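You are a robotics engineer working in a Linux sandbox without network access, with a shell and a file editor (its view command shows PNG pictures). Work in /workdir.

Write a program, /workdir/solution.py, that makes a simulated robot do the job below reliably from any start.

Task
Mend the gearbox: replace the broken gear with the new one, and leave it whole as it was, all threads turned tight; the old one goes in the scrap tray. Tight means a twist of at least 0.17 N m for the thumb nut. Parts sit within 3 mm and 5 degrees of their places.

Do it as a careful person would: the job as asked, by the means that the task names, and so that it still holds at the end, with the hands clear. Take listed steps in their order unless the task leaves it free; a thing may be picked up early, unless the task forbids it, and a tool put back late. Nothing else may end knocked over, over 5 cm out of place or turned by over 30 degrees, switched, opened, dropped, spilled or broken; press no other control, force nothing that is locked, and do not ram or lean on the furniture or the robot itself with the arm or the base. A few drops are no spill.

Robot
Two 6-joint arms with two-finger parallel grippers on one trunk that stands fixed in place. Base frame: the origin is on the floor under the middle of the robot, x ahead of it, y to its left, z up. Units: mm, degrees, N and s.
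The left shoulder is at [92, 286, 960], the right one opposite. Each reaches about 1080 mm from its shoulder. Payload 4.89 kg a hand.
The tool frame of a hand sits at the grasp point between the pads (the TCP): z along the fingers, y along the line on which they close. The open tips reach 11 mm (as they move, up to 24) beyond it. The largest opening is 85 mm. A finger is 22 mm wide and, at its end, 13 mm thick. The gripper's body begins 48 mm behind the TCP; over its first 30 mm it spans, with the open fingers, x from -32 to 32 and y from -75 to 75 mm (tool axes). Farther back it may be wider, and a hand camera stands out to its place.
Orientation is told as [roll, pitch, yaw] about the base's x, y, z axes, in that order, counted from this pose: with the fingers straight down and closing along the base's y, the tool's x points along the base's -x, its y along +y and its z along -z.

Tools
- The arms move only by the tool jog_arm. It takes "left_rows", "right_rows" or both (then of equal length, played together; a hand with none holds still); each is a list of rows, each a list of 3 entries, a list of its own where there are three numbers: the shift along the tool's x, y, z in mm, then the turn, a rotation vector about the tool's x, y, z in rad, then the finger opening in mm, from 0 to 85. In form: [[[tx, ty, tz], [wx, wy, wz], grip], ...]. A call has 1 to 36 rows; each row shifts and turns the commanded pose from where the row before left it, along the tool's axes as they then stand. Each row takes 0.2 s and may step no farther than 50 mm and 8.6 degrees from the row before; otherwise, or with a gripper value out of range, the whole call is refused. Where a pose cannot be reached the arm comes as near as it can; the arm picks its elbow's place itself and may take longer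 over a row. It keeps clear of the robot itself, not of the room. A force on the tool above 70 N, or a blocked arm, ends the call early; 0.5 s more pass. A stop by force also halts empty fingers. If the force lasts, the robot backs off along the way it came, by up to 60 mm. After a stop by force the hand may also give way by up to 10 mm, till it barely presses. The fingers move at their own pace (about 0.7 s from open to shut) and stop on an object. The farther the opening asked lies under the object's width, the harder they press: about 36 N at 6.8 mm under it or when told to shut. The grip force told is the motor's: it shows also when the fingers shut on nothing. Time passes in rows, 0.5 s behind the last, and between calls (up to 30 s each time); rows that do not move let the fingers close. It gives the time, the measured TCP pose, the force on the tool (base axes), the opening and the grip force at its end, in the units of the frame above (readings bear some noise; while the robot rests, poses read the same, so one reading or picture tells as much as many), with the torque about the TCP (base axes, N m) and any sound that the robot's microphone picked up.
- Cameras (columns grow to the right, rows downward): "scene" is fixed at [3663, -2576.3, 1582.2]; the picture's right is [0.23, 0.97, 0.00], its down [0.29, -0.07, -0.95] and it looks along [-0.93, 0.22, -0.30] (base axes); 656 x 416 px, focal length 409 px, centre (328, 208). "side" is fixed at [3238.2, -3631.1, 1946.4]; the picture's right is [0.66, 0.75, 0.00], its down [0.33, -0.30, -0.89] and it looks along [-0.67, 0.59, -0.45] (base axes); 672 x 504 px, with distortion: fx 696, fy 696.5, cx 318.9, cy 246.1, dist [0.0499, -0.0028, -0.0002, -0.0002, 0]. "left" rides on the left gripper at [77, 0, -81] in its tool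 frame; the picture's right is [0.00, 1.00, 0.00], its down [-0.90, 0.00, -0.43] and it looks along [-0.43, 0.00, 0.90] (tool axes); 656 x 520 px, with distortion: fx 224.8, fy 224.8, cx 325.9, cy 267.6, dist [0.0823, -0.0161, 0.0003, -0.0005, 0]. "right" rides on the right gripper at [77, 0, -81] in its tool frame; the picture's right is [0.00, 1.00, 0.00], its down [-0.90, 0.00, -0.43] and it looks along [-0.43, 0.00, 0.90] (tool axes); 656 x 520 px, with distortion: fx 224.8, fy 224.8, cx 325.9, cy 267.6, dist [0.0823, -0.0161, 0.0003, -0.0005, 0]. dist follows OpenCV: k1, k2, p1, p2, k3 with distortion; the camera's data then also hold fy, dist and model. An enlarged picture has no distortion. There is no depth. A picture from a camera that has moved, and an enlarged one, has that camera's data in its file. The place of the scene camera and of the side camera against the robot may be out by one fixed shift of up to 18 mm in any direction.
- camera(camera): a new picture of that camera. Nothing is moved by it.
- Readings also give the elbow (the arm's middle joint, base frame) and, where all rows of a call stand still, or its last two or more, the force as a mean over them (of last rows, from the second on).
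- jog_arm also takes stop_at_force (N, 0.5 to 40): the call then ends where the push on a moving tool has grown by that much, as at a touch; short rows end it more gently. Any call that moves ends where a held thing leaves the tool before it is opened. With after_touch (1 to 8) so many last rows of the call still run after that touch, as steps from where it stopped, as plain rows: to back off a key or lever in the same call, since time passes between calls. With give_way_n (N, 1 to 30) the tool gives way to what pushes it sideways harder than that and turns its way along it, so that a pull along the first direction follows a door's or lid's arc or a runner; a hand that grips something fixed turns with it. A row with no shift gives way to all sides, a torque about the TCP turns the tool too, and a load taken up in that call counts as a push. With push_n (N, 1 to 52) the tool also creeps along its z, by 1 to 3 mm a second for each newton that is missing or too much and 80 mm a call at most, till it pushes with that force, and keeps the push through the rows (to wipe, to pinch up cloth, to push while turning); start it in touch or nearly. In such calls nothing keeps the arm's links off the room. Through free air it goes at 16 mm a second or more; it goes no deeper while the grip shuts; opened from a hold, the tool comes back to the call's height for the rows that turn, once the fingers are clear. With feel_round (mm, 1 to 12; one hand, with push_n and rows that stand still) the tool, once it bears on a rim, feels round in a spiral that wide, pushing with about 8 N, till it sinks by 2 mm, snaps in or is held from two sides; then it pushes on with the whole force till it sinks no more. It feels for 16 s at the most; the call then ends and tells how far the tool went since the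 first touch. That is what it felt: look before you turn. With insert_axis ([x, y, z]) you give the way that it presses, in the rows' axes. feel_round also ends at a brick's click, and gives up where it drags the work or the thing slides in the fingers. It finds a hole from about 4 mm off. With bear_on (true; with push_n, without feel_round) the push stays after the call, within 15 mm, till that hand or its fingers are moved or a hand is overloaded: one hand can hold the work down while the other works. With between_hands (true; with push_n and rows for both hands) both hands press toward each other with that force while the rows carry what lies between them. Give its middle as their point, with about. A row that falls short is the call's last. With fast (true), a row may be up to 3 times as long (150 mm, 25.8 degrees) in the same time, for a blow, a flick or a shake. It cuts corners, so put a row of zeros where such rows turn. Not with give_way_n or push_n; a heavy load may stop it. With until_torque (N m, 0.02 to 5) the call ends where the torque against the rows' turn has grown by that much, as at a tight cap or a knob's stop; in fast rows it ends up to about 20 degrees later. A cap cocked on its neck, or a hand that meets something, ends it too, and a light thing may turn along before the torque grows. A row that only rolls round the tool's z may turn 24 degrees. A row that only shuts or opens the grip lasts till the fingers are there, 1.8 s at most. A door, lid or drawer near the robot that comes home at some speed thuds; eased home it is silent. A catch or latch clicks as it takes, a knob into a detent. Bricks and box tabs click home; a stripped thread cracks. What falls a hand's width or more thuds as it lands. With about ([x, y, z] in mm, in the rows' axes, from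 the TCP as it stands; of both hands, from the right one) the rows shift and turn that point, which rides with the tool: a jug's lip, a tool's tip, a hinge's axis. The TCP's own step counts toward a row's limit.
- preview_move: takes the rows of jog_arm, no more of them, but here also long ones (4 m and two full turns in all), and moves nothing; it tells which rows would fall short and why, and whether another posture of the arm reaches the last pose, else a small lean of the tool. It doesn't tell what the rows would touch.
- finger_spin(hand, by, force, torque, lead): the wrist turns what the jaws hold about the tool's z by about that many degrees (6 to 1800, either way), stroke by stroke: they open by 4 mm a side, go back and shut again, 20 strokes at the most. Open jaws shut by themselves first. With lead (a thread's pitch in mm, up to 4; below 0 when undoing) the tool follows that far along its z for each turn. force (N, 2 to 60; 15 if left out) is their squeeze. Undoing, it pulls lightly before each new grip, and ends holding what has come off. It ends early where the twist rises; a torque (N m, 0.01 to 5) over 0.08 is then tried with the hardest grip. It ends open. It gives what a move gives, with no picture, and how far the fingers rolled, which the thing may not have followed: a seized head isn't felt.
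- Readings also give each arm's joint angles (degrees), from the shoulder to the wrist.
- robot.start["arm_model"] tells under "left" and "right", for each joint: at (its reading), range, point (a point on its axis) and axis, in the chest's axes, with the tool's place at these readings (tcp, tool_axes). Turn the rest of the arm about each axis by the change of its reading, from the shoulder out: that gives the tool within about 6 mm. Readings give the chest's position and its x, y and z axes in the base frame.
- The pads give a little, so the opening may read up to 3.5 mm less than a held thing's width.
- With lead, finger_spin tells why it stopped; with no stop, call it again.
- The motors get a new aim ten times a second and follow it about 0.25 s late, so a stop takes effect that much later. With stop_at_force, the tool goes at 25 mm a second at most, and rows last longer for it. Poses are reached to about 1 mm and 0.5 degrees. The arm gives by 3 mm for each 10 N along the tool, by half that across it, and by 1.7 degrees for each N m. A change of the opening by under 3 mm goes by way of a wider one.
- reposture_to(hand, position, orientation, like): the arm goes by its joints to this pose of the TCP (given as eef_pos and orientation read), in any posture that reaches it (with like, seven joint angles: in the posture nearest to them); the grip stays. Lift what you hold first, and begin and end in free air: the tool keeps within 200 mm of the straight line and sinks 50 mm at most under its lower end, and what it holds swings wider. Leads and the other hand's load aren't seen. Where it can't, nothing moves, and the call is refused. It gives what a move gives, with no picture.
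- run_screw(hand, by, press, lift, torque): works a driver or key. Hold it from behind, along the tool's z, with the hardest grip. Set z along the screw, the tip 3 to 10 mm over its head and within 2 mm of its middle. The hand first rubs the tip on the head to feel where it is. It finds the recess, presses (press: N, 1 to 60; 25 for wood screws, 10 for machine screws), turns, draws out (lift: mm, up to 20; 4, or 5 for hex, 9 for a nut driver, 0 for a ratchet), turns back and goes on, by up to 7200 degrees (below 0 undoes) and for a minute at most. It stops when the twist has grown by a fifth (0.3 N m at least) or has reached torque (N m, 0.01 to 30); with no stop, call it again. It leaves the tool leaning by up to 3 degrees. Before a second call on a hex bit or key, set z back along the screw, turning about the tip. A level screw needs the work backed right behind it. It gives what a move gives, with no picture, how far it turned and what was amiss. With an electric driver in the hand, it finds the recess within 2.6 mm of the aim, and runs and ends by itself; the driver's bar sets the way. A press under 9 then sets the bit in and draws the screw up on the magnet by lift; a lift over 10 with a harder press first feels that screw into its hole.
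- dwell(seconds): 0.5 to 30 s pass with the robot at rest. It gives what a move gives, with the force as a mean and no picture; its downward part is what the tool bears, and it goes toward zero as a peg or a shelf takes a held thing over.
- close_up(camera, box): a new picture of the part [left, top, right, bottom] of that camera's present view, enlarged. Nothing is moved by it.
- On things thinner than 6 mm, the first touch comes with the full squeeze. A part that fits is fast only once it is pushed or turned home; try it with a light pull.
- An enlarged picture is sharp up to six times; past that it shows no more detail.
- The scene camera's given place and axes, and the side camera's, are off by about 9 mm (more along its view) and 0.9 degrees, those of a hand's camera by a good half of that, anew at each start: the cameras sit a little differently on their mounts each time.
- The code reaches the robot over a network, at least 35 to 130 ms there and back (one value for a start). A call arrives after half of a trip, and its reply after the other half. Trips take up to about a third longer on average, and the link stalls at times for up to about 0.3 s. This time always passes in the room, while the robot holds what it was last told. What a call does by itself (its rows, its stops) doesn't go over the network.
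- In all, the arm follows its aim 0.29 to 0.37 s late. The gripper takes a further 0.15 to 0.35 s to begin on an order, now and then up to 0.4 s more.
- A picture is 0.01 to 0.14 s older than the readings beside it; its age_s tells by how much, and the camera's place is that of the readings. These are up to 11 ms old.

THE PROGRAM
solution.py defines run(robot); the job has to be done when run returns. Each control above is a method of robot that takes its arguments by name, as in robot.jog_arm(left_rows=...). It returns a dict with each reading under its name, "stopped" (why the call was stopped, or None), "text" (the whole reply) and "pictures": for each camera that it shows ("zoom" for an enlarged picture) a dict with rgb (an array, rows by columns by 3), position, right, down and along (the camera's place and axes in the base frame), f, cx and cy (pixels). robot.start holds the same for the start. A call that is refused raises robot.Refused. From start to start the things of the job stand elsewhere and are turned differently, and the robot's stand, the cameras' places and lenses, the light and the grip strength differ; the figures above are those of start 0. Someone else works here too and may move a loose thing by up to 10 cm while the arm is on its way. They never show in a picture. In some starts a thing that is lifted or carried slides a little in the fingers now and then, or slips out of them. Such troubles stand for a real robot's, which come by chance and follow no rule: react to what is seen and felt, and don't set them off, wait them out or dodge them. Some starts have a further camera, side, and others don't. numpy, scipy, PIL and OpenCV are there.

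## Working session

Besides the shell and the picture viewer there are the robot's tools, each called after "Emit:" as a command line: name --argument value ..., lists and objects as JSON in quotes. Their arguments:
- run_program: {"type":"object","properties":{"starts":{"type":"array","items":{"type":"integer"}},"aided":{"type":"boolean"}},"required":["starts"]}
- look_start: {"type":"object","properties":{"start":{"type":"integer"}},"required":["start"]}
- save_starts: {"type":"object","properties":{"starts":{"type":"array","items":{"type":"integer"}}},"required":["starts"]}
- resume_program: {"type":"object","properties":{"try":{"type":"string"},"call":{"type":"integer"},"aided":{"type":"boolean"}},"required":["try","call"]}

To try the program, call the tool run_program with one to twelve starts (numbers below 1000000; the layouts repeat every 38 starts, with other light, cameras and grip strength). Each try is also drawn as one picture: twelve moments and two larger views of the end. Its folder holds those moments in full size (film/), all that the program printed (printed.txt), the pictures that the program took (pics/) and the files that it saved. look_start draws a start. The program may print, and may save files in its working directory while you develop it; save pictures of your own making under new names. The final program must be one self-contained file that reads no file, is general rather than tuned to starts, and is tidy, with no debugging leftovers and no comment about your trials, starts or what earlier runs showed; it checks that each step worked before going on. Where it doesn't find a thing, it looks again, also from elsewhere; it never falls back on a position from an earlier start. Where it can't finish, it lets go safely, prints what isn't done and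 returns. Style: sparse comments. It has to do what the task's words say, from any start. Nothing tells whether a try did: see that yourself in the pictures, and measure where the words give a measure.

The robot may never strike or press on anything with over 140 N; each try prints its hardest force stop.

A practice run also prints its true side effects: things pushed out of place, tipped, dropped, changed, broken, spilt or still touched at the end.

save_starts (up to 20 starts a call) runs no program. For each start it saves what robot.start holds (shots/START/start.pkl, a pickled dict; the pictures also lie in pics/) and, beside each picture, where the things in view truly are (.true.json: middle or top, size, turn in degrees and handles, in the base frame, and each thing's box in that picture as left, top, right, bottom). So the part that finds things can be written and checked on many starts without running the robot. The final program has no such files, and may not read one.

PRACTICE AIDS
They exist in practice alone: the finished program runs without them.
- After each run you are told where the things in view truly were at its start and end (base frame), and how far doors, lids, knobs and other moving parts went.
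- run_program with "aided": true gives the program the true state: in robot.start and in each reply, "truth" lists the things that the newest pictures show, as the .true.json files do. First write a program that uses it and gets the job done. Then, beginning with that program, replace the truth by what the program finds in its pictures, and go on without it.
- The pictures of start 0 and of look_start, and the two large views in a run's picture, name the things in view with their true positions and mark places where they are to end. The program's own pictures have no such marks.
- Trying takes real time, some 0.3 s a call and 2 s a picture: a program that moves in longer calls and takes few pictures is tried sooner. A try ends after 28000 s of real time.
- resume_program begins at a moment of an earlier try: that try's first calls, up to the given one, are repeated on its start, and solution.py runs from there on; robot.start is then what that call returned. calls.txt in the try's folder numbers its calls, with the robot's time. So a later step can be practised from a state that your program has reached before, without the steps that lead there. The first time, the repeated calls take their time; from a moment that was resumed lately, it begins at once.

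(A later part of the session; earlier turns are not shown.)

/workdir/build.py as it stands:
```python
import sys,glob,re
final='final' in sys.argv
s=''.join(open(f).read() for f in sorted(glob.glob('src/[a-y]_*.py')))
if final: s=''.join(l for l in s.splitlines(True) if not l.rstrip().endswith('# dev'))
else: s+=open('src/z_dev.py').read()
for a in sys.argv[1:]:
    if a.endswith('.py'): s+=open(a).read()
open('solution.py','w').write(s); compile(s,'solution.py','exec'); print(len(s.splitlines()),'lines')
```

Emit:
run_program --starts '[96,89,97,93]' --aided true

```text
start 96: the program ran to its end; ended at 720 s after 161 calls; force stops 0; side effects: none; picture: runs/043_start96/film.png
truly, at the start (base frame, mm): small gear middle [790.0, 36.0, 842.0], turned -72.0 degrees; small gear middle [790.0, -37.0, 842.0], turned -72.0 degrees; new gear middle [782.0, -145.0, 747.0], turned -97.0 degrees; gear cover middle [790.0, 0.0, 860.0], turned -90.0 degrees; thumb nut middle [790.0, 68.0, 862.0], turned -90.0 degrees; thumb nut middle [790.0, -68.0, 862.0], turned -90.0 degrees; broken gear middle [790.0, 0.0, 842.0], turned -90.0 degrees; scrap top [729.0, 199.0, 744.0], turned -94.0 degrees; scrap tray middle [729.0, 199.0, 754.0], turned -94.0 degrees
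truly, at the end (base frame, mm): small gear middle [790.0, 36.0, 842.0], turned -72.0 degrees; small gear middle [790.0, -37.0, 842.0], turned -72.0 degrees; new gear middle [782.0, -145.0, 747.0], turned -97.0 degrees; gear cover middle [790.0, 0.0, 860.0], turned -90.0 degrees; thumb nut middle [838.0, 165.0, 746.0], turned -60.0 degrees; thumb nut middle [746.0, -209.0, 746.0], turned -90.0 degrees; broken gear middle [790.0, 0.0, 842.0], turned -90.0 degrees; scrap top [729.0, 199.0, 744.0], turned -94.0 degrees
True

start 89: the program ran to its end; ended at 686 s after 145 calls; force stops 0; side effects: none; picture: runs/043_start89/film.png
truly, at the start (base frame, mm): small gear middle [840.0, -14.0, 842.0], turned -72.0 degrees; small gear middle [840.0, -87.0, 842.0], turned -72.0 degrees; new gear middle [735.0, -173.0, 747.0], turned -83.0 degrees; gear cover middle [840.0, -50.0, 860.0], turned -90.0 degrees; thumb nut middle [840.0, 18.0, 862.0], turned -90.0 degrees; thumb nut middle [840.0, -118.0, 862.0], turned -90.0 degrees; broken gear middle [840.0, -50.0, 842.0], turned -90.0 degrees; scrap top [789.0, 176.0, 744.0], turned -81.0 degrees; scrap tray middle [789.0, 176.0, 754.0], turned -81.0 degrees; orange ball middle [846.0, -279.0, 765.0], turned 165.0 degrees; ball dish middle [846.0, -279.0, 749.0], turned -99.0 degrees
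truly, at the end (base frame, mm): small gear middle [840.0, -14.0, 842.0], turned -72.0 degrees; small gear middle [840.0, -87.0, 842.0], turned -72.0 degrees; new gear middle [735.0, -173.0, 747.0], turned -83.0 degrees; gear cover middle [840.0, -50.0, 860.0], turned -90.0 degrees; thumb nut middle [896.0, 136.0, 746.0], turned -60.0 degrees; thumb nut middle [911.0, -195.0, 746.0], turned 0.0 degrees; broken gear middle [840.0, -50.0, 842.0], turned -90.0 degrees; scrap top [789.0, 176.0, 744.0], turned -81.0 degrees
True

start 97: the program ran to its end; ended at 720 s after 163 calls; force stops 0; side effects: none; picture: runs/043_start97/film.png
truly, at the start (base frame, mm): small gear middle [790.0, -64.0, 842.0], turned -72.0 degrees; small gear middle [790.0, -137.0, 842.0], turned -72.0 degrees; new gear middle [708.0, -264.0, 747.0], turned 173.0 degrees; gear cover middle [790.0, -100.0, 860.0], turned -90.0 degrees; thumb nut middle [790.0, -32.0, 862.0], turned -90.0 degrees; thumb nut middle [790.0, -168.0, 862.0], turned -90.0 degrees; broken gear middle [790.0, -100.0, 842.0], turned -90.0 degrees; scrap top [780.0, 92.0, 744.0], turned -98.0 degrees; scrap tray middle [780.0, 92.0, 754.0], turned -98.0 degrees
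truly, at the end (base frame, mm): small gear middle [790.0, -64.0, 842.0], turned -72.0 degrees; small gear middle [790.0, -137.0, 842.0], turned -72.0 degrees; new gear middle [708.0, -264.0, 747.0], turned 173.0 degrees; gear cover middle [791.0, -101.0, 860.0], turned -90.0 degrees; thumb nut middle [686.0, 14.0, 746.0], turned -90.0 degrees; thumb nut middle [791.0, -269.0, 746.0], turned -30.0 degrees; broken gear middle [790.0, -100.0, 842.0], turned -90.0 degrees; scrap top [780.0, 92.0, 744.0], turned -98.0 degrees
True

start 93: the program ran to its end; ended at 705 s after 146 calls; force stops 0; side effects: none; picture: runs/043_start93/film.png
truly, at the start (base frame, mm): small gear middle [790.0, 36.0, 842.0], turned -72.0 degrees; small gear middle [790.0, -37.0, 842.0], turned -72.0 degrees; new gear middle [878.0, -167.0, 747.0], turned -11.0 degrees; gear cover middle [790.0, 0.0, 860.0], turned -90.0 degrees; thumb nut middle [790.0, 68.0, 862.0], turned -90.0 degrees; thumb nut middle [790.0, -68.0, 862.0], turned -90.0 degrees; broken gear middle [790.0, 0.0, 842.0], turned -90.0 degrees; scrap top [834.0, 241.0, 744.0], turned -77.0 degrees
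truly, at the end (base frame, mm): small gear middle [790.0, 36.0, 842.0], turned -72.0 degrees; small gear middle [790.0, -37.0, 842.0], turned -72.0 degrees; new gear middle [878.0, -167.0, 747.0], turned -11.0 degrees; gear cover middle [790.0, 0.0, 860.0], turned -90.0 degrees; thumb nut middle [746.0, 164.0, 746.0], turned -90.0 degrees; thumb nut middle [760.0, -164.0, 746.0], turned 0.0 degrees; broken gear middle [790.0, 0.0, 842.0], turned -90.0 degrees; scrap top [834.0, 241.0, 744.0], turned -77.0 degrees
True
```

```bash
cd /workdir && for s in 96 89 97 93; do echo == $s; grep -v "^\[[0-9]*\]     " runs/043_start$s/log.txt | sed -n '/STEP 3/,$p' | grep -E "FLIP|held tilt|examined|grasp|parking|MISHAP|seat" | cut -c1-200; done
```

```text
== 96
[86] flip grasp 43.04 right [658.62  16.51 771.58  -0.15 -57.     0.15] 9.81
[92] FLIP the cover was not taken: the fingers missed it
[103] examined cover bench [621.85  88.14 750.99] axis [-0.01 -0.    1.  ] 0.41 -90.01 sunk 0.59
[103] flip grasp 38.87 right [609.46  88.15 771.58  -0.01 -57.     0.01] 9.81
[110] held tilt 57.20
[110] parking cover [ 715.09 -262.54  764.19   89.78    0.23   60.  ] 674.81 tilt 117.20 fall 5.09
[116] === FLIPPED
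[124] examined cover astray [ 717.16 -290.14  749.57] axis [ 0.01  0.65 -0.76] 139.18 -0.77 sunk 0.93
[124] grasp cover right [ 713.96 -268.71  780.6     4.88  -13.06   48.52] cost 664.33 spare 239.52 4 False
[130] parking cover [ 633.24  -12.94  782.24 -100.45  -55.07   10.15] 495.12 tilt 33.82 fall -0.00
[144] examined cover bench [659.39 -11.48 750.99] axis [ 0.03 -0.    1.  ] 1.90 -88.18 sunk 1.97
[144] grasp cover right [659.39 -11.48 768.49   1.82   0.     0.  ] cost -26.81 spare 202.04 16 True
[158] seat cover [-0.02  0.2  -0.18] 0.21 0.05 1.00
== 89
[86] flip grasp 44.07 left [717.15 -31.47 771.71  -0.21 -57.     0.21] 9.81
[93] held tilt 56.90
[93] parking cover [850.05 355.   764.32  89.87   0.13  60.  ] 693.92 tilt 116.90 fall 5.34
[99] === FLIPPED
[107] examined cover astray [851.63 327.24 750.13] axis [-0.01  0.66 -0.75] 138.92 0.69 sunk 1.45
[107] grasp cover left [847.9  348.42 781.26   6.57 -14.49  47.86] cost 718.25 spare 187.05 4 False
[113] parking cover [ 692.08  -28.55  783.25 -100.75  -55.02   10.44] 526.79 tilt 34.05 fall -0.00
[128] examined cover bench [727.08 -24.93 751.13] axis [0.01 0.01 1.  ] 1.05 -90.35 sunk 2.25
[128] grasp cover right [727.08 -24.93 768.63  -0.35   0.     0.  ] cost -27.19 spare 151.45 16 True
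[142] seat cover [ 0.18  0.49 -0.25] 0.35 0.46 0.99
== 97
[84] flip grasp 39.55 left [ 658.32 -119.4   771.39   -0.24  -57.      0.24] 9.81
[91] held tilt 56.90
[91] parking cover [819.92 264.21 763.99  90.14  -0.15  60.  ] 622.55 tilt 116.90 fall 7.20
[97] === FLIPPED
[105] examined cover astray [820.89 238.85 750.78] axis [ 0.01  0.7  -0.71] 135.39 -0.56 sunk 1.47
[105] grasp cover left [817.57 258.18 783.15   4.43 -12.86  44.8 ] cost 714.77 spare 220.06 4 False
[111] parking cover [ 634.06 -117.65  781.64  -99.75  -55.19    9.48] 525.49 tilt 34.12 fall 0.12
[126] examined cover astray [ 665.05 -115.93  754.93] axis [ 0.09 -0.02  1.  ] 5.34 -86.99 sunk 0
[126] grasp cover right [ 665.17 -116.22  773.4    -3.34   -0.05   -0.87] cost 340.15 spare 252.45 16 False
[132] parking cover [ 668.93 -119.91  771.01   -6.33   -4.97    0.55] 445.47 tilt 0.39 fall 0.00
[146] examined cover bench [ 671.07 -118.42  750.8 ] axis [ 0.1 -0.   1. ] 5.61 -91.04 sunk 1.60
[146] grasp cover right [ 671.07 -118.42  768.3    -1.04    0.      0.  ] cost -27.74 spare 246.65 16 True
[160] seat cover [ 0.88 -0.25 -0.16] 0.61 -0.04 0.93
== 93
[87] flip grasp 42.97 right [658.34  16.01 771.5   -0.27 -57.     0.27] 9.81
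[94] held tilt 57.10
[94] parking cover [ 924.95 -350.65  764.11  -90.14   -0.14  -60.  ] 669.92 tilt 117.10 fall 7.45
[100] === FLIPPED
[108] examined cover astray [ 923.45 -323.15  749.65] axis [-0.   -0.65 -0.76] 139.40 180.11 sunk 0.07
[108] grasp cover right [ 920.03 -344.64  780.6    -5.76  -13.8   -48.54] cost 660.34 spare 112.00 4 False
[114] parking cover [632.09 -16.49 783.14 100.25 -55.11  -9.96] 504.09 tilt 33.84 fall -0.00
[128] examined cover bench [662.31 -13.81 750.91] axis [0.02 0.01 1.  ] 1.29 -91.17 sunk 1.78
[128] grasp cover left [662.31 -13.81 768.41  -1.17   0.     0.  ] cost -26.72 spare 184.91 16 True
[143] seat cover [ 0.31  0.41 -0.19] 0.09 0.12 1.00
```

```bash
cd /workdir && python build.py final && python unused.py && cp solution.py final_044.py && grep -n "dev\|note(" solution.py; awk 'length>135' solution.py | wc -l; head -24 solution.py
```

```text
1586 lines
never read: {'__init__': [86, 122, 130, 213, 239, 254, 338, 430, 620, 729, 946], '__call__': [90], '__matmul__': [93], '_': [517, 501, 501, 608, 897, 1017, 1320, 1374, 1392, 1443, 1462, 1487, 1524, 631, 791, 1285, 1289, 1350, 502, 502, 1065, 1065, 1290, 1581, 1581, 377, 575, 575]}
undefined: set()
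long lines [(307, 136), (992, 138), (1226, 138), (1479, 137)]
comments:
   # ---- Geometry (mm and degrees)
   # ---- Pictures
   # ---- Fitting outlines to pictures
   # ---- Finding the pose of a fallen thing from its silhouettes
   # Most things come to lie flat, so a level pose counts for a little more.
   # ---- The gearbox and its parts
   # A coloured thing may stand in front of the part, so it counts less against it than the bench does.
   # ---- The bench
   # The tall thing behind the work, the leaflet, leans away from it.
   # ---- The hands. A hand's frame is its tool frame turned upright: z toward the wrist, the camera toward -x.
   # The robot takes shifts to a tenth of a millimetre, so each row makes up for the rounding of the last.
   # ---- Looking for things
   # ---- Taking things up and setting them down
   # ---- The job
   # One that has fallen into the tray is laid down anew, if it can be taken.
['print(f"Mishap: {mishap}")', 'print("Not done: " + "; ".join(undone) if undone else "The gearbox is mended.")']
4
"""Mends the gearbox: nuts and cover off, broken gear into the scrap tray, new gear in, cover and nuts back on."""
import copy
import itertools
import math

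import cv2
import numpy as np
from scipy import ndimage
from scipy.optimize import least_squares
from scipy.spatial.transform import Rotation

UP = np.array([0.0, 0.0, 1.0])


class Mishap(Exception):
    """A step went wrong and may be tried again."""


class Lost(Mishap):
    """A thing is out of sight or out of reach."""


# ---- Geometry (mm and degrees)
```

Emit:
run_program --starts '[112,113,114,115,116,117,118,119,120,121,122,123]'

```text
start 112: the program ran to its end; ended at 1114 s after 216 calls; force stops 0; side effects: none; picture: runs/044_start112/film.png
truly, at the start (base frame, mm): small gear middle [840.0, 86.0, 842.0], turned -72.0 degrees; small gear middle [840.0, 13.0, 842.0], turned -72.0 degrees; new gear middle [867.0, -95.0, 747.0], turned 17.0 degrees; gear cover middle [840.0, 50.0, 860.0], turned -90.0 degrees; thumb nut middle [840.0, 118.0, 862.0], turned -90.0 degrees; thumb nut middle [840.0, -18.0, 862.0], turned -90.0 degrees; broken gear middle [840.0, 50.0, 842.0], turned -90.0 degrees; scrap top [815.0, 256.0, 744.0], turned -102.0 degrees
truly, at the end (base frame, mm): small gear middle [840.0, 86.0, 842.0], turned -72.0 degrees; small gear middle [840.0, 13.0, 842.0], turned -72.0 degrees; new gear middle [840.0, 49.0, 842.0], turned -116.0 degrees; gear cover middle [840.0, 50.0, 860.0], turned -91.0 degrees; thumb nut middle [840.0, 118.0, 862.0], turned -124.0 degrees; thumb nut middle [840.0, -18.0, 862.0], turned -82.0 degrees; broken gear middle [817.0, 255.0, 751.0], turned 0.0 degrees; scrap top [815.0, 256.0, 744.0], turned -102.0 degrees
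The gearbox is mended.

start 113: the program ran to its end; ended at 1122 s after 206 calls; force stops 0; side effects: none; picture: runs/044_start113/film.png
truly, at the start (base frame, mm): small gear middle [840.0, -14.0, 842.0], turned -72.0 degrees; small gear middle [840.0, -87.0, 842.0], turned -72.0 degrees; new gear middle [729.0, -48.0, 747.0], turned 155.0 degrees; gear cover middle [840.0, -50.0, 860.0], turned -90.0 degrees; thumb nut middle [840.0, 18.0, 862.0], turned -90.0 degrees; thumb nut middle [840.0, -118.0, 862.0], turned -90.0 degrees; broken gear middle [840.0, -50.0, 842.0], turned -90.0 degrees; scrap top [978.0, 198.0, 744.0], turned -87.0 degrees; orange ball middle [811.0, -262.0, 765.0], turned 179.0 degrees; ball dish middle [811.0, -262.0, 749.0], turned -84.0 degrees
truly, at the end (base frame, mm): small gear middle [840.0, -14.0, 842.0], turned -72.0 degrees; small gear middle [840.0, -87.0, 842.0], turned -72.0 degrees; new gear middle [840.0, -50.0, 842.0], turned -117.0 degrees; gear cover middle [840.0, -51.0, 860.0], turned -90.0 degrees; thumb nut middle [840.0, 18.0, 862.0], turned 177.0 degrees; thumb nut middle [840.0, -118.0, 862.0], turned -110.0 degrees; broken gear middle [982.0, 199.0, 751.0], turned 179.0 degrees; scrap top [978.0, 198.0, 744.0], turned -87.0 degrees
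The gearbox is mended.

start 114: the program ran to its end; ended at 1073 s after 184 calls; force stops 0; side effects: none; picture: runs/044_start114/film.png
truly, at the start (base frame, mm): small gear middle [813.0, 140.0, 842.0], turned 18.0 degrees; small gear middle [887.0, 140.0, 842.0], turned 18.0 degrees; new gear middle [914.0, 219.0, 747.0], turned -147.0 degrees; gear cover middle [850.0, 140.0, 860.0], turned 0.0 degrees; thumb nut middle [782.0, 140.0, 862.0], turned 0.0 degrees; thumb nut middle [918.0, 140.0, 862.0], turned 0.0 degrees; broken gear middle [850.0, 140.0, 842.0], turned 0.0 degrees; scrap top [605.0, 118.0, 744.0], turned 28.0 degrees; leaflet middle [798.0, 411.0, 873.0], turned -11.0 degrees; oil can middle [400.0, 540.0, 833.0], turned 12.0 degrees
truly, at the end (base frame, mm): small gear middle [813.0, 140.0, 842.0], turned 18.0 degrees; small gear middle [887.0, 140.0, 842.0], turned 18.0 degrees; new gear middle [850.0, 140.0, 842.0], turned -51.0 degrees; gear cover middle [851.0, 139.0, 860.0], turned 0.0 degrees; thumb nut middle [782.0, 140.0, 862.0], turned 142.0 degrees; thumb nut middle [918.0, 140.0, 862.0], turned -52.0 degrees; broken gear middle [607.0, 115.0, 751.0], turned -30.0 degrees; scrap top [605.0, 118.0, 744.0], turned 28.0 degrees; oil can middle [400.0, 540.0, 833.0], turned 12.0 degrees; scrap tray middle [605.0, 118.0, 754.0], turned 28.0 degrees; leaflet middle [798.0, 411.0, 873.0], turned -11.0 degrees
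The gearbox is mended.

start 115: the program ran to its end; ended at 1076 s after 191 calls; force stops 0; side effects: none; picture: runs/044_start115/film.png
truly, at the start (base frame, mm): small gear middle [840.0, -14.0, 842.0], turned -72.0 degrees; small gear middle [840.0, -87.0, 842.0], turned -72.0 degrees; new gear middle [761.0, -140.0, 747.0], turned -46.0 degrees; gear cover middle [840.0, -50.0, 860.0], turned -90.0 degrees; thumb nut middle [840.0, 18.0, 862.0], turned -90.0 degrees; thumb nut middle [840.0, -118.0, 862.0], turned -90.0 degrees; broken gear middle [840.0, -50.0, 842.0], turned -90.0 degrees; scrap top [850.0, 109.0, 744.0], turned 170.0 degrees
truly, at the end (base frame, mm): small gear middle [840.0, -14.0, 842.0], turned -70.0 degrees; small gear middle [840.0, -87.0, 842.0], turned -71.0 degrees; new gear middle [840.0, -50.0, 842.0], turned 38.0 degrees; gear cover middle [841.0, -50.0, 860.0], turned -90.0 degrees; thumb nut middle [840.0, 18.0, 862.0], turned -122.0 degrees; thumb nut middle [840.0, -118.0, 862.0], turned -90.0 degrees; broken gear middle [848.0, 108.0, 751.0], turned 86.0 degrees; scrap top [850.0, 110.0, 744.0], turned 169.0 degrees
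The gearbox is mended.

start 116: the program ran to its end; ended at 1065 s after 188 calls; force stops 0; side effects: none; picture: runs/044_start116/film.png
truly, at the start (base frame, mm): small gear middle [840.0, 36.0, 842.0], turned -72.0 degrees; small gear middle [840.0, -37.0, 842.0], turned -72.0 degrees; new gear middle [736.0, 105.0, 747.0], turned 92.0 degrees; gear cover middle [840.0, 0.0, 860.0], turned -90.0 degrees; thumb nut middle [840.0, 68.0, 862.0], turned -90.0 degrees; thumb nut middle [840.0, -68.0, 862.0], turned -90.0 degrees; broken gear middle [840.0, 0.0, 842.0], turned -90.0 degrees; scrap top [855.0, 222.0, 744.0], turned -93.0 degrees; scrap tray middle [855.0, 222.0, 754.0], turned -93.0 degrees
truly, at the end (base frame, mm): small gear middle [840.0, 36.0, 842.0], turned -72.0 degrees; small gear middle [840.0, -37.0, 842.0], turned -72.0 degrees; new gear middle [840.0, 0.0, 842.0], turned 12.0 degrees; gear cover middle [840.0, 0.0, 860.0], turned -91.0 degrees; thumb nut middle [840.0, 68.0, 862.0], turned -136.0 degrees; thumb nut middle [840.0, -68.0, 862.0], turned -61.0 degrees; broken gear middle [859.0, 221.0, 751.0], turned -150.0 degrees; scrap top [854.0, 222.0, 744.0], turned -93.0 degrees
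The gearbox is mended.

start 117: the program ran to its end; ended at 1139 s after 212 calls; force stops 0; side effects: none; picture: runs/044_start117/film.png
truly, at the start (base frame, mm): small gear middle [840.0, -87.0, 842.0], turned -72.0 degrees; new gear middle [704.0, -129.0, 747.0], turned 162.0 degrees; gear cover middle [840.0, -50.0, 860.0], turned -90.0 degrees; thumb nut middle [840.0, 18.0, 862.0], turned -90.0 degrees; thumb nut middle [840.0, -118.0, 862.0], turned -90.0 degrees; broken gear middle [840.0, -50.0, 842.0], turned -90.0 degrees; scrap top [938.0, 88.0, 744.0], turned -55.0 degrees
truly, at the end (base frame, mm): small gear middle [840.0, -13.0, 842.0], turned -73.0 degrees; small gear middle [840.0, -87.0, 842.0], turned -72.0 degrees; new gear middle [840.0, -50.0, 842.0], turned -113.0 degrees; gear cover middle [840.0, -51.0, 860.0], turned -91.0 degrees; thumb nut middle [840.0, 18.0, 862.0], turned 180.0 degrees; thumb nut middle [840.0, -118.0, 862.0], turned 57.0 degrees; broken gear middle [938.0, 84.0, 751.0], turned -9.0 degrees; scrap top [939.0, 87.0, 744.0], turned -55.0 degrees
Mishap: the thumb nut slipped out of the fingers
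Mishap: the thumb nut was not taken: the fingers missed it
The gearbox is mended.

start 118: the program ran to its end; ended at 1191 s after 246 calls; force stops 0; side effects: none; picture: runs/044_start118/film.png
truly, at the start (base frame, mm): small gear middle [840.0, -14.0, 842.0], turned -72.0 degrees; small gear middle [840.0, -87.0, 842.0], turned -72.0 degrees; new gear middle [846.0, -198.0, 747.0], turned -118.0 degrees; gear cover middle [840.0, -50.0, 860.0], turned -90.0 degrees; thumb nut middle [840.0, 18.0, 862.0], turned -90.0 degrees; thumb nut middle [840.0, -118.0, 862.0], turned -90.0 degrees; broken gear middle [840.0, -50.0, 842.0], turned -90.0 degrees; scrap top [903.0, 176.0, 744.0], turned -82.0 degrees; orange ball middle [838.0, -432.0, 765.0], turned 179.0 degrees; ball dish middle [838.0, -432.0, 749.0], turned -84.0 degrees
truly, at the end (base frame, mm): small gear middle [840.0, -87.0, 842.0], turned -72.0 degrees; new gear middle [840.0, -51.0, 842.0], turned 167.0 degrees; gear cover middle [841.0, -51.0, 860.0], turned -90.0 degrees; thumb nut middle [840.0, 18.0, 862.0], turned -124.0 degrees; thumb nut middle [840.0, -118.0, 862.0], turned -147.0 degrees; broken gear middle [900.0, 173.0, 751.0], turned -150.0 degrees; scrap top [902.0, 176.0, 744.0], turned -82.0 degrees
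Mishap: the new gear slipped out of the fingers
Mishap: the cover slipped out of the fingers
The gearbox is mended.

start 119: the program ran to its end; ended at 1111 s after 207 calls; force stops 0; side effects: none; picture: runs/044_start119/film.png
truly, at the start (base frame, mm): small gear middle [790.0, 37.0, 842.0], turned -72.0 degrees; small gear middle [790.0, -37.0, 842.0], turned -72.0 degrees; new gear middle [686.0, -95.0, 747.0], turned 174.0 degrees; gear cover middle [790.0, 0.0, 860.0], turned -90.0 degrees; thumb nut middle [790.0, 68.0, 862.0], turned -90.0 degrees; thumb nut middle [790.0, -68.0, 862.0], turned -90.0 degrees; broken gear middle [790.0, 0.0, 842.0], turned -90.0 degrees; scrap top [938.0, 225.0, 744.0], turned -91.0 degrees
truly, at the end (base frame, mm): small gear middle [790.0, 37.0, 842.0], turned -72.0 degrees; small gear middle [790.0, -37.0, 842.0], turned -72.0 degrees; new gear middle [790.0, 0.0, 842.0], turned -115.0 degrees; gear cover middle [791.0, 1.0, 860.0], turned -90.0 degrees; thumb nut middle [790.0, 68.0, 862.0], turned 175.0 degrees; thumb nut middle [790.0, -68.0, 862.0], turned -91.0 degrees; broken gear middle [940.0, 225.0, 751.0], turned -150.0 degrees; scrap top [938.0, 225.0, 744.0], turned -91.0 degrees
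The gearbox is mended.

start 120: the program ran to its end; ended at 1072 s after 186 calls; force stops 0; side effects: none; picture: runs/044_start120/film.png
truly, at the start (base frame, mm): small gear middle [840.0, -114.0, 842.0], turned -72.0 degrees; small gear middle [840.0, -187.0, 842.0], turned -72.0 degrees; new gear middle [727.0, -127.0, 747.0], turned -101.0 degrees; gear cover middle [840.0, -150.0, 860.0], turned -90.0 degrees; thumb nut middle [840.0, -82.0, 862.0], turned -90.0 degrees; thumb nut middle [840.0, -218.0, 862.0], turned -90.0 degrees; broken gear middle [840.0, -150.0, 842.0], turned -90.0 degrees; scrap top [877.0, 141.0, 744.0], turned -102.0 degrees
truly, at the end (base frame, mm): small gear middle [840.0, -114.0, 842.0], turned -72.0 degrees; small gear middle [840.0, -187.0, 842.0], turned -72.0 degrees; new gear middle [840.0, -150.0, 842.0], turned -13.0 degrees; gear cover middle [841.0, -150.0, 860.0], turned -90.0 degrees; thumb nut middle [840.0, -82.0, 862.0], turned 177.0 degrees; thumb nut middle [840.0, -218.0, 862.0], turned 62.0 degrees; broken gear middle [877.0, 139.0, 751.0], turned -150.0 degrees; scrap top [877.0, 141.0, 744.0], turned -102.0 degrees
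The gearbox is mended.

start 121: the program ran to its end; ended at 1082 s after 189 calls; force stops 0; side effects: none; picture: runs/044_start121/film.png
truly, at the start (base frame, mm): small gear middle [790.0, 36.0, 842.0], turned -72.0 degrees; small gear middle [790.0, -37.0, 842.0], turned -72.0 degrees; new gear middle [752.0, -170.0, 747.0], turned -177.0 degrees; gear cover middle [790.0, 0.0, 860.0], turned -90.0 degrees; thumb nut middle [790.0, 68.0, 862.0], turned -90.0 degrees; thumb nut middle [790.0, -68.0, 862.0], turned -90.0 degrees; broken gear middle [790.0, 0.0, 842.0], turned -90.0 degrees; scrap top [747.0, 183.0, 744.0], turned -91.0 degrees; orange ball middle [747.0, -378.0, 765.0], turned 169.0 degrees; ball dish middle [747.0, -378.0, 749.0], turned -94.0 degrees; scrap tray middle [747.0, 183.0, 754.0], turned -91.0 degrees
truly, at the end (base frame, mm): small gear middle [790.0, 36.0, 842.0], turned -72.0 degrees; small gear middle [790.0, -37.0, 842.0], turned -72.0 degrees; new gear middle [790.0, -1.0, 842.0], turned -167.0 degrees; gear cover middle [790.0, 0.0, 860.0], turned -91.0 degrees; thumb nut middle [790.0, 68.0, 862.0], turned -178.0 degrees; thumb nut middle [790.0, -68.0, 862.0], turned 120.0 degrees; broken gear middle [748.0, 183.0, 751.0], turned -30.0 degrees; scrap top [747.0, 183.0, 744.0], turned -91.0 degrees; orange ball middle [747.0, -378.0, 765.0], turned 169.0 degrees
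The gearbox is mended.

start 122: the program ran to its end; ended at 1050 s after 186 calls; force stops 0; side effects: none; picture: runs/044_start122/film.png
truly, at the start (base frame, mm): small gear middle [790.0, -64.0, 842.0], turned -72.0 degrees; small gear middle [790.0, -137.0, 842.0], turned -72.0 degrees; new gear middle [684.0, -88.0, 747.0], turned -96.0 degrees; gear cover middle [790.0, -100.0, 860.0], turned -90.0 degrees; thumb nut middle [790.0, -32.0, 862.0], turned -90.0 degrees; thumb nut middle [790.0, -168.0, 862.0], turned -90.0 degrees; broken gear middle [790.0, -100.0, 842.0], turned -90.0 degrees; scrap top [843.0, 65.0, 744.0], turned -106.0 degrees; scrap tray middle [843.0, 65.0, 754.0], turned -106.0 degrees; orange ball middle [797.0, -298.0, 765.0], turned -153.0 degrees
truly, at the end (base frame, mm): small gear middle [790.0, -64.0, 842.0], turned -72.0 degrees; small gear middle [790.0, -137.0, 842.0], turned -72.0 degrees; new gear middle [790.0, -100.0, 842.0], turned -13.0 degrees; gear cover middle [790.0, -100.0, 860.0], turned -90.0 degrees; thumb nut middle [790.0, -32.0, 862.0], turned -150.0 degrees; thumb nut middle [790.0, -168.0, 862.0], turned -150.0 degrees; broken gear middle [843.0, 64.0, 751.0], turned -149.0 degrees; scrap top [843.0, 65.0, 744.0], turned -106.0 degrees
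The gearbox is mended.

start 123: the program ran to its end; ended at 1056 s after 181 calls; force stops 0; side effects: none; picture: runs/044_start123/film.png
truly, at the start (base frame, mm): small gear middle [840.0, 136.0, 842.0], turned -72.0 degrees; small gear middle [840.0, 63.0, 842.0], turned -72.0 degrees; new gear middle [755.0, -142.0, 747.0], turned -125.0 degrees; gear cover middle [840.0, 100.0, 860.0], turned -90.0 degrees; thumb nut middle [840.0, 168.0, 862.0], turned -90.0 degrees; thumb nut middle [840.0, 32.0, 862.0], turned -90.0 degrees; broken gear middle [840.0, 100.0, 842.0], turned -90.0 degrees; scrap top [944.0, 394.0, 744.0], turned -82.0 degrees
truly, at the end (base frame, mm): small gear middle [840.0, 136.0, 842.0], turned -72.0 degrees; small gear middle [840.0, 63.0, 842.0], turned -72.0 degrees; new gear middle [840.0, 100.0, 842.0], turned 166.0 degrees; gear cover middle [840.0, 100.0, 860.0], turned -90.0 degrees; thumb nut middle [840.0, 168.0, 862.0], turned -124.0 degrees; thumb nut middle [840.0, 32.0, 862.0], turned -124.0 degrees; broken gear middle [945.0, 395.0, 751.0], turned 0.0 degrees; scrap top [944.0, 394.0, 744.0], turned -82.0 degrees
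The gearbox is mended.
```

View /workdir/runs/044_start118/film.png

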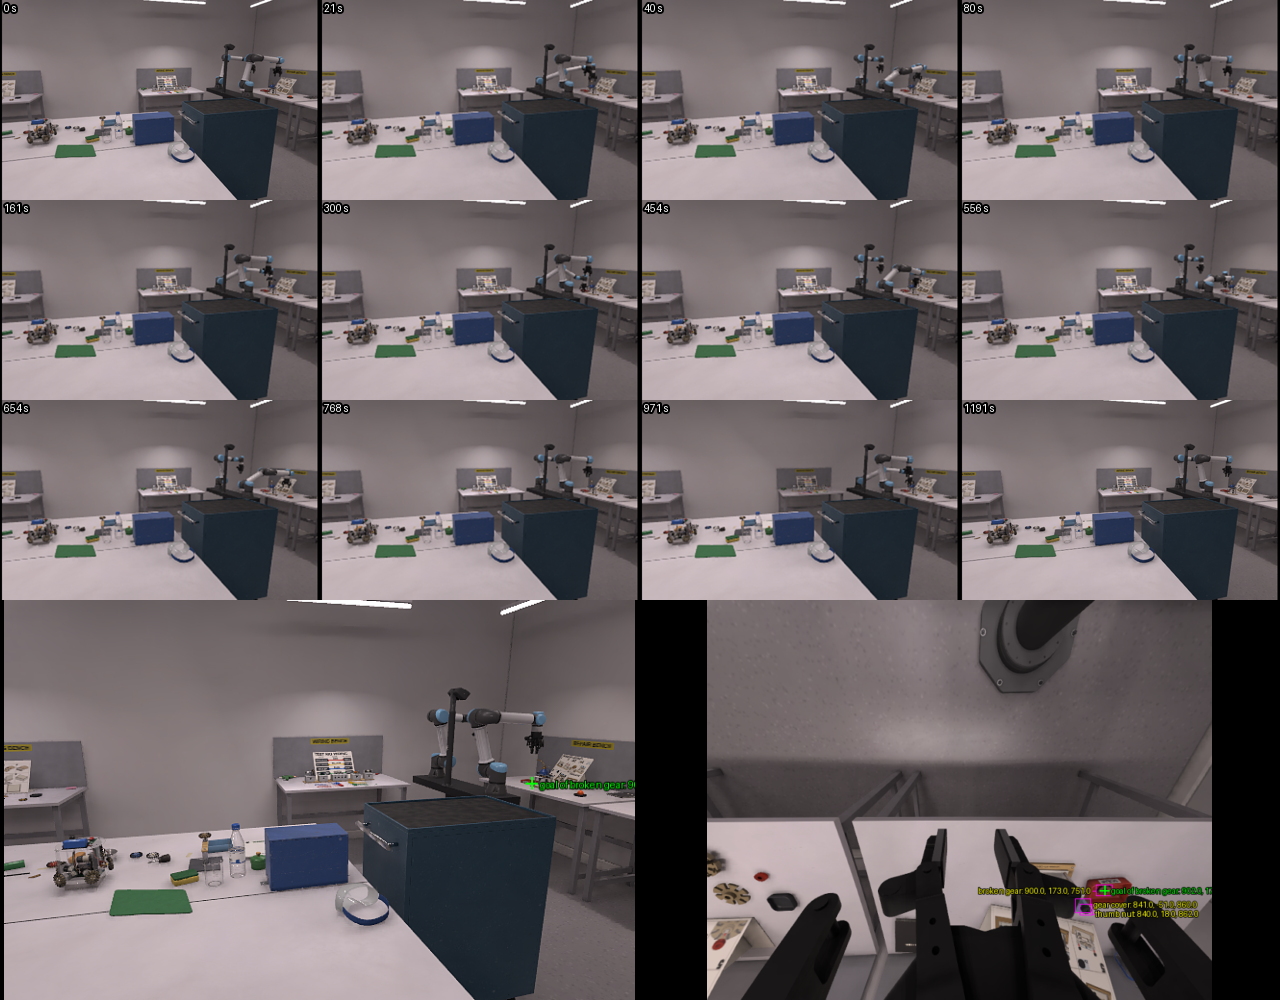

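```bash
cd /workdir && cmp solution.py final_044.py && echo same
```

```text
same
```

Emit:
run_program --starts '[124,125,126,127,128,129,130,131,132,133,134,135]'

```text
start 124: the program ran to its end; ended at 1071 s after 186 calls; force stops 0; side effects: none; picture: runs/045_start124/film.png
truly, at the start (base frame, mm): small gear middle [790.0, -64.0, 842.0], turned -72.0 degrees; small gear middle [790.0, -137.0, 842.0], turned -72.0 degrees; new gear middle [682.0, -145.0, 747.0], turned 117.0 degrees; gear cover middle [790.0, -100.0, 860.0], turned -90.0 degrees; thumb nut middle [790.0, -32.0, 862.0], turned -90.0 degrees; thumb nut middle [790.0, -168.0, 862.0], turned -90.0 degrees; broken gear middle [790.0, -100.0, 842.0], turned -90.0 degrees; scrap top [817.0, 144.0, 744.0], turned -83.0 degrees; scrap tray middle [817.0, 144.0, 754.0], turned -83.0 degrees; orange ball middle [941.0, -336.0, 765.0], turned -163.0 degrees
truly, at the end (base frame, mm): small gear middle [790.0, -64.0, 842.0], turned -72.0 degrees; small gear middle [790.0, -137.0, 842.0], turned -72.0 degrees; new gear middle [790.0, -101.0, 842.0], turned -167.0 degrees; gear cover middle [790.0, -100.0, 860.0], turned -90.0 degrees; thumb nut middle [790.0, -32.0, 862.0], turned -154.0 degrees; thumb nut middle [790.0, -168.0, 862.0], turned -94.0 degrees; broken gear middle [818.0, 143.0, 751.0], turned -140.0 degrees; scrap top [817.0, 144.0, 744.0], turned -83.0 degrees
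The gearbox is mended.

start 125: the program ran to its end; ended at 1068 s after 191 calls; force stops 0; side effects: none; picture: runs/045_start125/film.png
truly, at the start (base frame, mm): small gear middle [790.0, -64.0, 842.0], turned -72.0 degrees; small gear middle [790.0, -137.0, 842.0], turned -72.0 degrees; new gear middle [696.0, -53.0, 747.0], turned 127.0 degrees; gear cover middle [790.0, -100.0, 860.0], turned -90.0 degrees; thumb nut middle [790.0, -32.0, 862.0], turned -90.0 degrees; thumb nut middle [790.0, -168.0, 862.0], turned -90.0 degrees; broken gear middle [790.0, -100.0, 842.0], turned -90.0 degrees; scrap top [750.0, 172.0, 744.0], turned -60.0 degrees; orange ball middle [755.0, -480.0, 765.0], turned -155.0 degrees; ball dish middle [755.0, -480.0, 749.0], turned -58.0 degrees; scrap tray middle [750.0, 172.0, 754.0], turned -60.0 degrees
truly, at the end (base frame, mm): small gear middle [790.0, -64.0, 842.0], turned -72.0 degrees; small gear middle [790.0, -137.0, 842.0], turned -72.0 degrees; new gear middle [790.0, -100.0, 842.0], turned -139.0 degrees; gear cover middle [790.0, -100.0, 860.0], turned -90.0 degrees; thumb nut middle [790.0, -32.0, 862.0], turned -148.0 degrees; thumb nut middle [790.0, -168.0, 862.0], turned -129.0 degrees; broken gear middle [748.0, 172.0, 751.0], turned 167.0 degrees; scrap top [750.0, 172.0, 744.0], turned -60.0 degrees
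Mishap: the cover slipped out of the fingers
The gearbox is mended.

start 126: the program ran to its end; ended at 1084 s after 205 calls; force stops 0; side effects: none; picture: runs/045_start126/film.png
truly, at the start (base frame, mm): small gear middle [790.0, 87.0, 842.0], turned -72.0 degrees; small gear middle [790.0, 13.0, 842.0], turned -72.0 degrees; new gear middle [894.0, -127.0, 747.0], turned -21.0 degrees; gear cover middle [790.0, 50.0, 860.0], turned -90.0 degrees; thumb nut middle [790.0, 118.0, 862.0], turned -90.0 degrees; thumb nut middle [790.0, -18.0, 862.0], turned -90.0 degrees; broken gear middle [790.0, 50.0, 842.0], turned -90.0 degrees; scrap top [923.0, 304.0, 744.0], turned -117.0 degrees
truly, at the end (base frame, mm): small gear middle [790.0, 87.0, 842.0], turned -72.0 degrees; small gear middle [790.0, 13.0, 842.0], turned -72.0 degrees; new gear middle [790.0, 50.0, 842.0], turned 64.0 degrees; gear cover middle [790.0, 50.0, 860.0], turned -90.0 degrees; thumb nut middle [790.0, 118.0, 862.0], turned -122.0 degrees; thumb nut middle [790.0, -18.0, 862.0], turned -91.0 degrees; broken gear middle [924.0, 303.0, 751.0], turned -151.0 degrees; scrap top [923.0, 304.0, 744.0], turned -117.0 degrees
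The gearbox is mended.

start 127: the program ran to its end; ended at 1059 s after 186 calls; force stops 0; side effects: none; picture: runs/045_start127/film.png
truly, at the start (base frame, mm): small gear middle [840.0, -14.0, 842.0], turned -72.0 degrees; small gear middle [840.0, -87.0, 842.0], turned -72.0 degrees; new gear middle [735.0, -173.0, 747.0], turned -83.0 degrees; gear cover middle [840.0, -50.0, 860.0], turned -90.0 degrees; thumb nut middle [840.0, 18.0, 862.0], turned -90.0 degrees; thumb nut middle [840.0, -118.0, 862.0], turned -90.0 degrees; broken gear middle [840.0, -50.0, 842.0], turned -90.0 degrees; scrap top [789.0, 176.0, 744.0], turned -81.0 degrees; orange ball middle [846.0, -279.0, 765.0], turned 165.0 degrees; ball dish middle [846.0, -279.0, 749.0], turned -99.0 degrees
truly, at the end (base frame, mm): small gear middle [840.0, -14.0, 842.0], turned -72.0 degrees; small gear middle [840.0, -87.0, 842.0], turned -72.0 degrees; new gear middle [840.0, -50.0, 842.0], turned 13.0 degrees; gear cover middle [839.0, -50.0, 860.0], turned -90.0 degrees; thumb nut middle [840.0, 18.0, 862.0], turned -126.0 degrees; thumb nut middle [840.0, -118.0, 862.0], turned -123.0 degrees; broken gear middle [792.0, 176.0, 751.0], turned -150.0 degrees; scrap top [790.0, 176.0, 744.0], turned -81.0 degrees
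The gearbox is mended.

start 128: the program ran to its end; ended at 1109 s after 190 calls; force stops 0; side effects: none; picture: runs/045_start128/film.png
truly, at the start (base frame, mm): small gear middle [790.0, -87.0, 842.0], turned -72.0 degrees; new gear middle [894.0, -247.0, 747.0], turned 131.0 degrees; gear cover middle [790.0, -50.0, 860.0], turned -90.0 degrees; thumb nut middle [790.0, 18.0, 862.0], turned -90.0 degrees; thumb nut middle [790.0, -118.0, 862.0], turned -90.0 degrees; broken gear middle [790.0, -50.0, 842.0], turned -90.0 degrees; scrap top [835.0, 237.0, 744.0], turned -76.0 degrees; orange ball middle [756.0, -294.0, 765.0], turned -179.0 degrees
truly, at the end (base frame, mm): small gear middle [790.0, -14.0, 842.0], turned -72.0 degrees; small gear middle [790.0, -87.0, 842.0], turned -72.0 degrees; new gear middle [790.0, -50.0, 842.0], turned -142.0 degrees; gear cover middle [789.0, -51.0, 860.0], turned -90.0 degrees; thumb nut middle [790.0, 18.0, 862.0], turned 179.0 degrees; thumb nut middle [790.0, -118.0, 862.0], turned 61.0 degrees; broken gear middle [837.0, 236.0, 751.0], turned 0.0 degrees; scrap top [835.0, 237.0, 744.0], turned -76.0 degrees
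The gearbox is mended.

start 129: the program ran to its end; ended at 1177 s after 226 calls; force stops 0; side effects: none; picture: runs/045_start129/film.png
truly, at the start (base frame, mm): small gear middle [840.0, 36.0, 842.0], turned -72.0 degrees; small gear middle [840.0, -37.0, 842.0], turned -72.0 degrees; new gear middle [1020.0, 145.0, 747.0], turned 172.0 degrees; gear cover middle [840.0, 0.0, 860.0], turned -90.0 degrees; thumb nut middle [840.0, 68.0, 862.0], turned -90.0 degrees; thumb nut middle [840.0, -68.0, 862.0], turned -90.0 degrees; broken gear middle [840.0, 0.0, 842.0], turned -90.0 degrees; scrap top [867.0, 206.0, 744.0], turned -116.0 degrees; scrap tray middle [867.0, 206.0, 754.0], turned -116.0 degrees
truly, at the end (base frame, mm): small gear middle [840.0, 36.0, 842.0], turned -72.0 degrees; small gear middle [840.0, -37.0, 842.0], turned -72.0 degrees; new gear middle [840.0, 0.0, 842.0], turned -167.0 degrees; gear cover middle [840.0, -1.0, 860.0], turned -90.0 degrees; thumb nut middle [840.0, 68.0, 862.0], turned -127.0 degrees; thumb nut middle [840.0, -68.0, 862.0], turned -63.0 degrees; broken gear middle [871.0, 206.0, 751.0], turned 1.0 degrees; scrap top [867.0, 206.0, 744.0], turned -116.0 degrees
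Mishap: the new gear was not taken: the fingers missed it
The gearbox is mended.

start 130: the program ran to its end; ended at 1136 s after 211 calls; force stops 0; side effects: none; picture: runs/045_start130/film.png
truly, at the start (base frame, mm): small gear middle [790.0, 36.0, 842.0], turned -72.0 degrees; small gear middle [790.0, -37.0, 842.0], turned -72.0 degrees; new gear middle [690.0, -227.0, 747.0], turned 128.0 degrees; gear cover middle [790.0, 0.0, 860.0], turned -90.0 degrees; thumb nut middle [790.0, 68.0, 862.0], turned -90.0 degrees; thumb nut middle [790.0, -68.0, 862.0], turned -90.0 degrees; broken gear middle [790.0, 0.0, 842.0], turned -90.0 degrees; scrap top [750.0, 229.0, 744.0], turned -77.0 degrees; scrap tray middle [750.0, 229.0, 754.0], turned -77.0 degrees; orange ball middle [867.0, -328.0, 765.0], turned -180.0 degrees; ball dish middle [867.0, -328.0, 749.0], turned -83.0 degrees
truly, at the end (base frame, mm): small gear middle [790.0, 36.0, 842.0], turned -72.0 degrees; small gear middle [790.0, -37.0, 842.0], turned -72.0 degrees; new gear middle [790.0, 0.0, 842.0], turned -142.0 degrees; gear cover middle [789.0, -1.0, 860.0], turned -90.0 degrees; thumb nut middle [790.0, 68.0, 862.0], turned -106.0 degrees; thumb nut middle [790.0, -68.0, 862.0], turned -63.0 degrees; broken gear middle [752.0, 228.0, 751.0], turned -149.0 degrees; scrap top [750.0, 229.0, 744.0], turned -77.0 degrees
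The gearbox is mended.

start 131: the program ran to its end; ended at 1089 s after 189 calls; force stops 0; side effects: none; picture: runs/045_start131/film.png
truly, at the start (base frame, mm): small gear middle [790.0, 36.0, 842.0], turned -72.0 degrees; small gear middle [790.0, -37.0, 842.0], turned -72.0 degrees; new gear middle [878.0, -167.0, 747.0], turned -11.0 degrees; gear cover middle [790.0, 0.0, 860.0], turned -90.0 degrees; thumb nut middle [790.0, 68.0, 862.0], turned -90.0 degrees; thumb nut middle [790.0, -68.0, 862.0], turned -90.0 degrees; broken gear middle [790.0, 0.0, 842.0], turned -90.0 degrees; scrap top [834.0, 241.0, 744.0], turned -77.0 degrees; scrap tray middle [834.0, 241.0, 754.0], turned -77.0 degrees; orange ball middle [763.0, -275.0, 765.0], turned 147.0 degrees; ball dish middle [763.0, -275.0, 749.0], turned -116.0 degrees
truly, at the end (base frame, mm): small gear middle [790.0, 36.0, 842.0], turned -72.0 degrees; small gear middle [790.0, -37.0, 842.0], turned -72.0 degrees; new gear middle [790.0, 0.0, 842.0], turned 38.0 degrees; gear cover middle [790.0, 0.0, 860.0], turned -91.0 degrees; thumb nut middle [790.0, 68.0, 862.0], turned -133.0 degrees; thumb nut middle [790.0, -68.0, 862.0], turned -120.0 degrees; broken gear middle [836.0, 241.0, 751.0], turned 9.0 degrees; scrap top [834.0, 241.0, 744.0], turned -77.0 degrees
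The gearbox is mended.

start 132: the program ran to its end; ended at 1213 s after 229 calls; force stops 0; side effects: none; picture: runs/045_start132/film.png
truly, at the start (base frame, mm): small gear middle [840.0, -87.0, 842.0], turned -72.0 degrees; new gear middle [726.0, -100.0, 747.0], turned 39.0 degrees; gear cover middle [840.0, -50.0, 860.0], turned -90.0 degrees; thumb nut middle [840.0, -118.0, 862.0], turned -90.0 degrees; broken gear middle [840.0, -50.0, 842.0], turned -90.0 degrees; scrap top [772.0, 136.0, 744.0], turned -55.0 degrees
truly, at the end (base frame, mm): small gear middle [840.0, -87.0, 842.0], turned -72.0 degrees; new gear middle [840.0, -50.0, 842.0], turned 115.0 degrees; gear cover middle [840.0, -51.0, 860.0], turned -91.0 degrees; thumb nut middle [840.0, 18.0, 862.0], turned -122.0 degrees; thumb nut middle [840.0, -118.0, 862.0], turned -178.0 degrees; broken gear middle [773.0, 136.0, 751.0], turned -120.0 degrees; scrap top [772.0, 136.0, 744.0], turned -55.0 degrees
Mishap: the cover slipped out of the fingers
The gearbox is mended.

start 133: the program ran to its end; ended at 1094 s after 186 calls; force stops 0; side effects: none; picture: runs/045_start133/film.png
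truly, at the start (base frame, mm): small gear middle [790.0, -63.0, 842.0], turned -72.0 degrees; small gear middle [790.0, -137.0, 842.0], turned -72.0 degrees; new gear middle [770.0, -245.0, 747.0], turned -101.0 degrees; gear cover middle [790.0, -100.0, 860.0], turned -90.0 degrees; thumb nut middle [790.0, -32.0, 862.0], turned -90.0 degrees; thumb nut middle [790.0, -168.0, 862.0], turned -90.0 degrees; scrap top [916.0, 119.0, 744.0], turned -79.0 degrees; orange ball middle [741.0, -473.0, 765.0], turned 176.0 degrees; ball dish middle [741.0, -473.0, 749.0], turned -87.0 degrees
truly, at the end (base frame, mm): small gear middle [790.0, -63.0, 842.0], turned -72.0 degrees; small gear middle [790.0, -137.0, 842.0], turned -72.0 degrees; new gear middle [790.0, -100.0, 842.0], turned 64.0 degrees; gear cover middle [790.0, -100.0, 860.0], turned -91.0 degrees; thumb nut middle [790.0, -32.0, 862.0], turned -147.0 degrees; thumb nut middle [790.0, -168.0, 862.0], turned -121.0 degrees; broken gear middle [909.0, 119.0, 751.0], turned -150.0 degrees; scrap top [915.0, 119.0, 744.0], turned -79.0 degrees
The gearbox is mended.

start 134: the program ran to its end; ended at 1077 s after 188 calls; force stops 0; side effects: none; picture: runs/045_start134/film.png
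truly, at the start (base frame, mm): small gear middle [790.0, 36.0, 842.0], turned -72.0 degrees; small gear middle [790.0, -37.0, 842.0], turned -72.0 degrees; new gear middle [782.0, -145.0, 747.0], turned -97.0 degrees; gear cover middle [790.0, 0.0, 860.0], turned -90.0 degrees; thumb nut middle [790.0, 68.0, 862.0], turned -90.0 degrees; thumb nut middle [790.0, -68.0, 862.0], turned -90.0 degrees; broken gear middle [790.0, 0.0, 842.0], turned -90.0 degrees; scrap top [729.0, 199.0, 744.0], turned -94.0 degrees; scrap tray middle [729.0, 199.0, 754.0], turned -94.0 degrees
truly, at the end (base frame, mm): small gear middle [790.0, 36.0, 842.0], turned -72.0 degrees; small gear middle [790.0, -37.0, 842.0], turned -72.0 degrees; new gear middle [790.0, 0.0, 842.0], turned -64.0 degrees; gear cover middle [789.0, -1.0, 860.0], turned -90.0 degrees; thumb nut middle [790.0, 68.0, 862.0], turned -153.0 degrees; thumb nut middle [790.0, -68.0, 862.0], turned -91.0 degrees; broken gear middle [731.0, 199.0, 751.0], turned 0.0 degrees; scrap top [729.0, 199.0, 744.0], turned -94.0 degrees
The gearbox is mended.

start 135: the program ran to its end; ended at 1091 s after 201 calls; force stops 0; side effects: none; picture: runs/045_start135/film.png
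truly, at the start (base frame, mm): small gear middle [790.0, -64.0, 842.0], turned -72.0 degrees; small gear middle [790.0, -137.0, 842.0], turned -72.0 degrees; new gear middle [708.0, -264.0, 747.0], turned 173.0 degrees; gear cover middle [790.0, -100.0, 860.0], turned -90.0 degrees; thumb nut middle [790.0, -32.0, 862.0], turned -90.0 degrees; thumb nut middle [790.0, -168.0, 862.0], turned -90.0 degrees; broken gear middle [790.0, -100.0, 842.0], turned -90.0 degrees; scrap top [780.0, 92.0, 744.0], turned -98.0 degrees; scrap tray middle [780.0, 92.0, 754.0], turned -98.0 degrees; orange ball middle [832.0, -451.0, 765.0], turned 167.0 degrees; ball dish middle [832.0, -451.0, 749.0], turned -96.0 degrees
truly, at the end (base frame, mm): small gear middle [790.0, -64.0, 842.0], turned -72.0 degrees; small gear middle [790.0, -137.0, 842.0], turned -72.0 degrees; new gear middle [790.0, -101.0, 842.0], turned -114.0 degrees; gear cover middle [790.0, -100.0, 860.0], turned -91.0 degrees; thumb nut middle [790.0, -32.0, 862.0], turned 177.0 degrees; thumb nut middle [790.0, -168.0, 862.0], turned -2.0 degrees; broken gear middle [783.0, 90.0, 751.0], turned 150.0 degrees; scrap top [780.0, 92.0, 744.0], turned -98.0 degrees
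Mishap: the thumb nut slipped out of the fingers
Mishap: the thumb nut slipped out of the fingers
The gearbox is mended.
```

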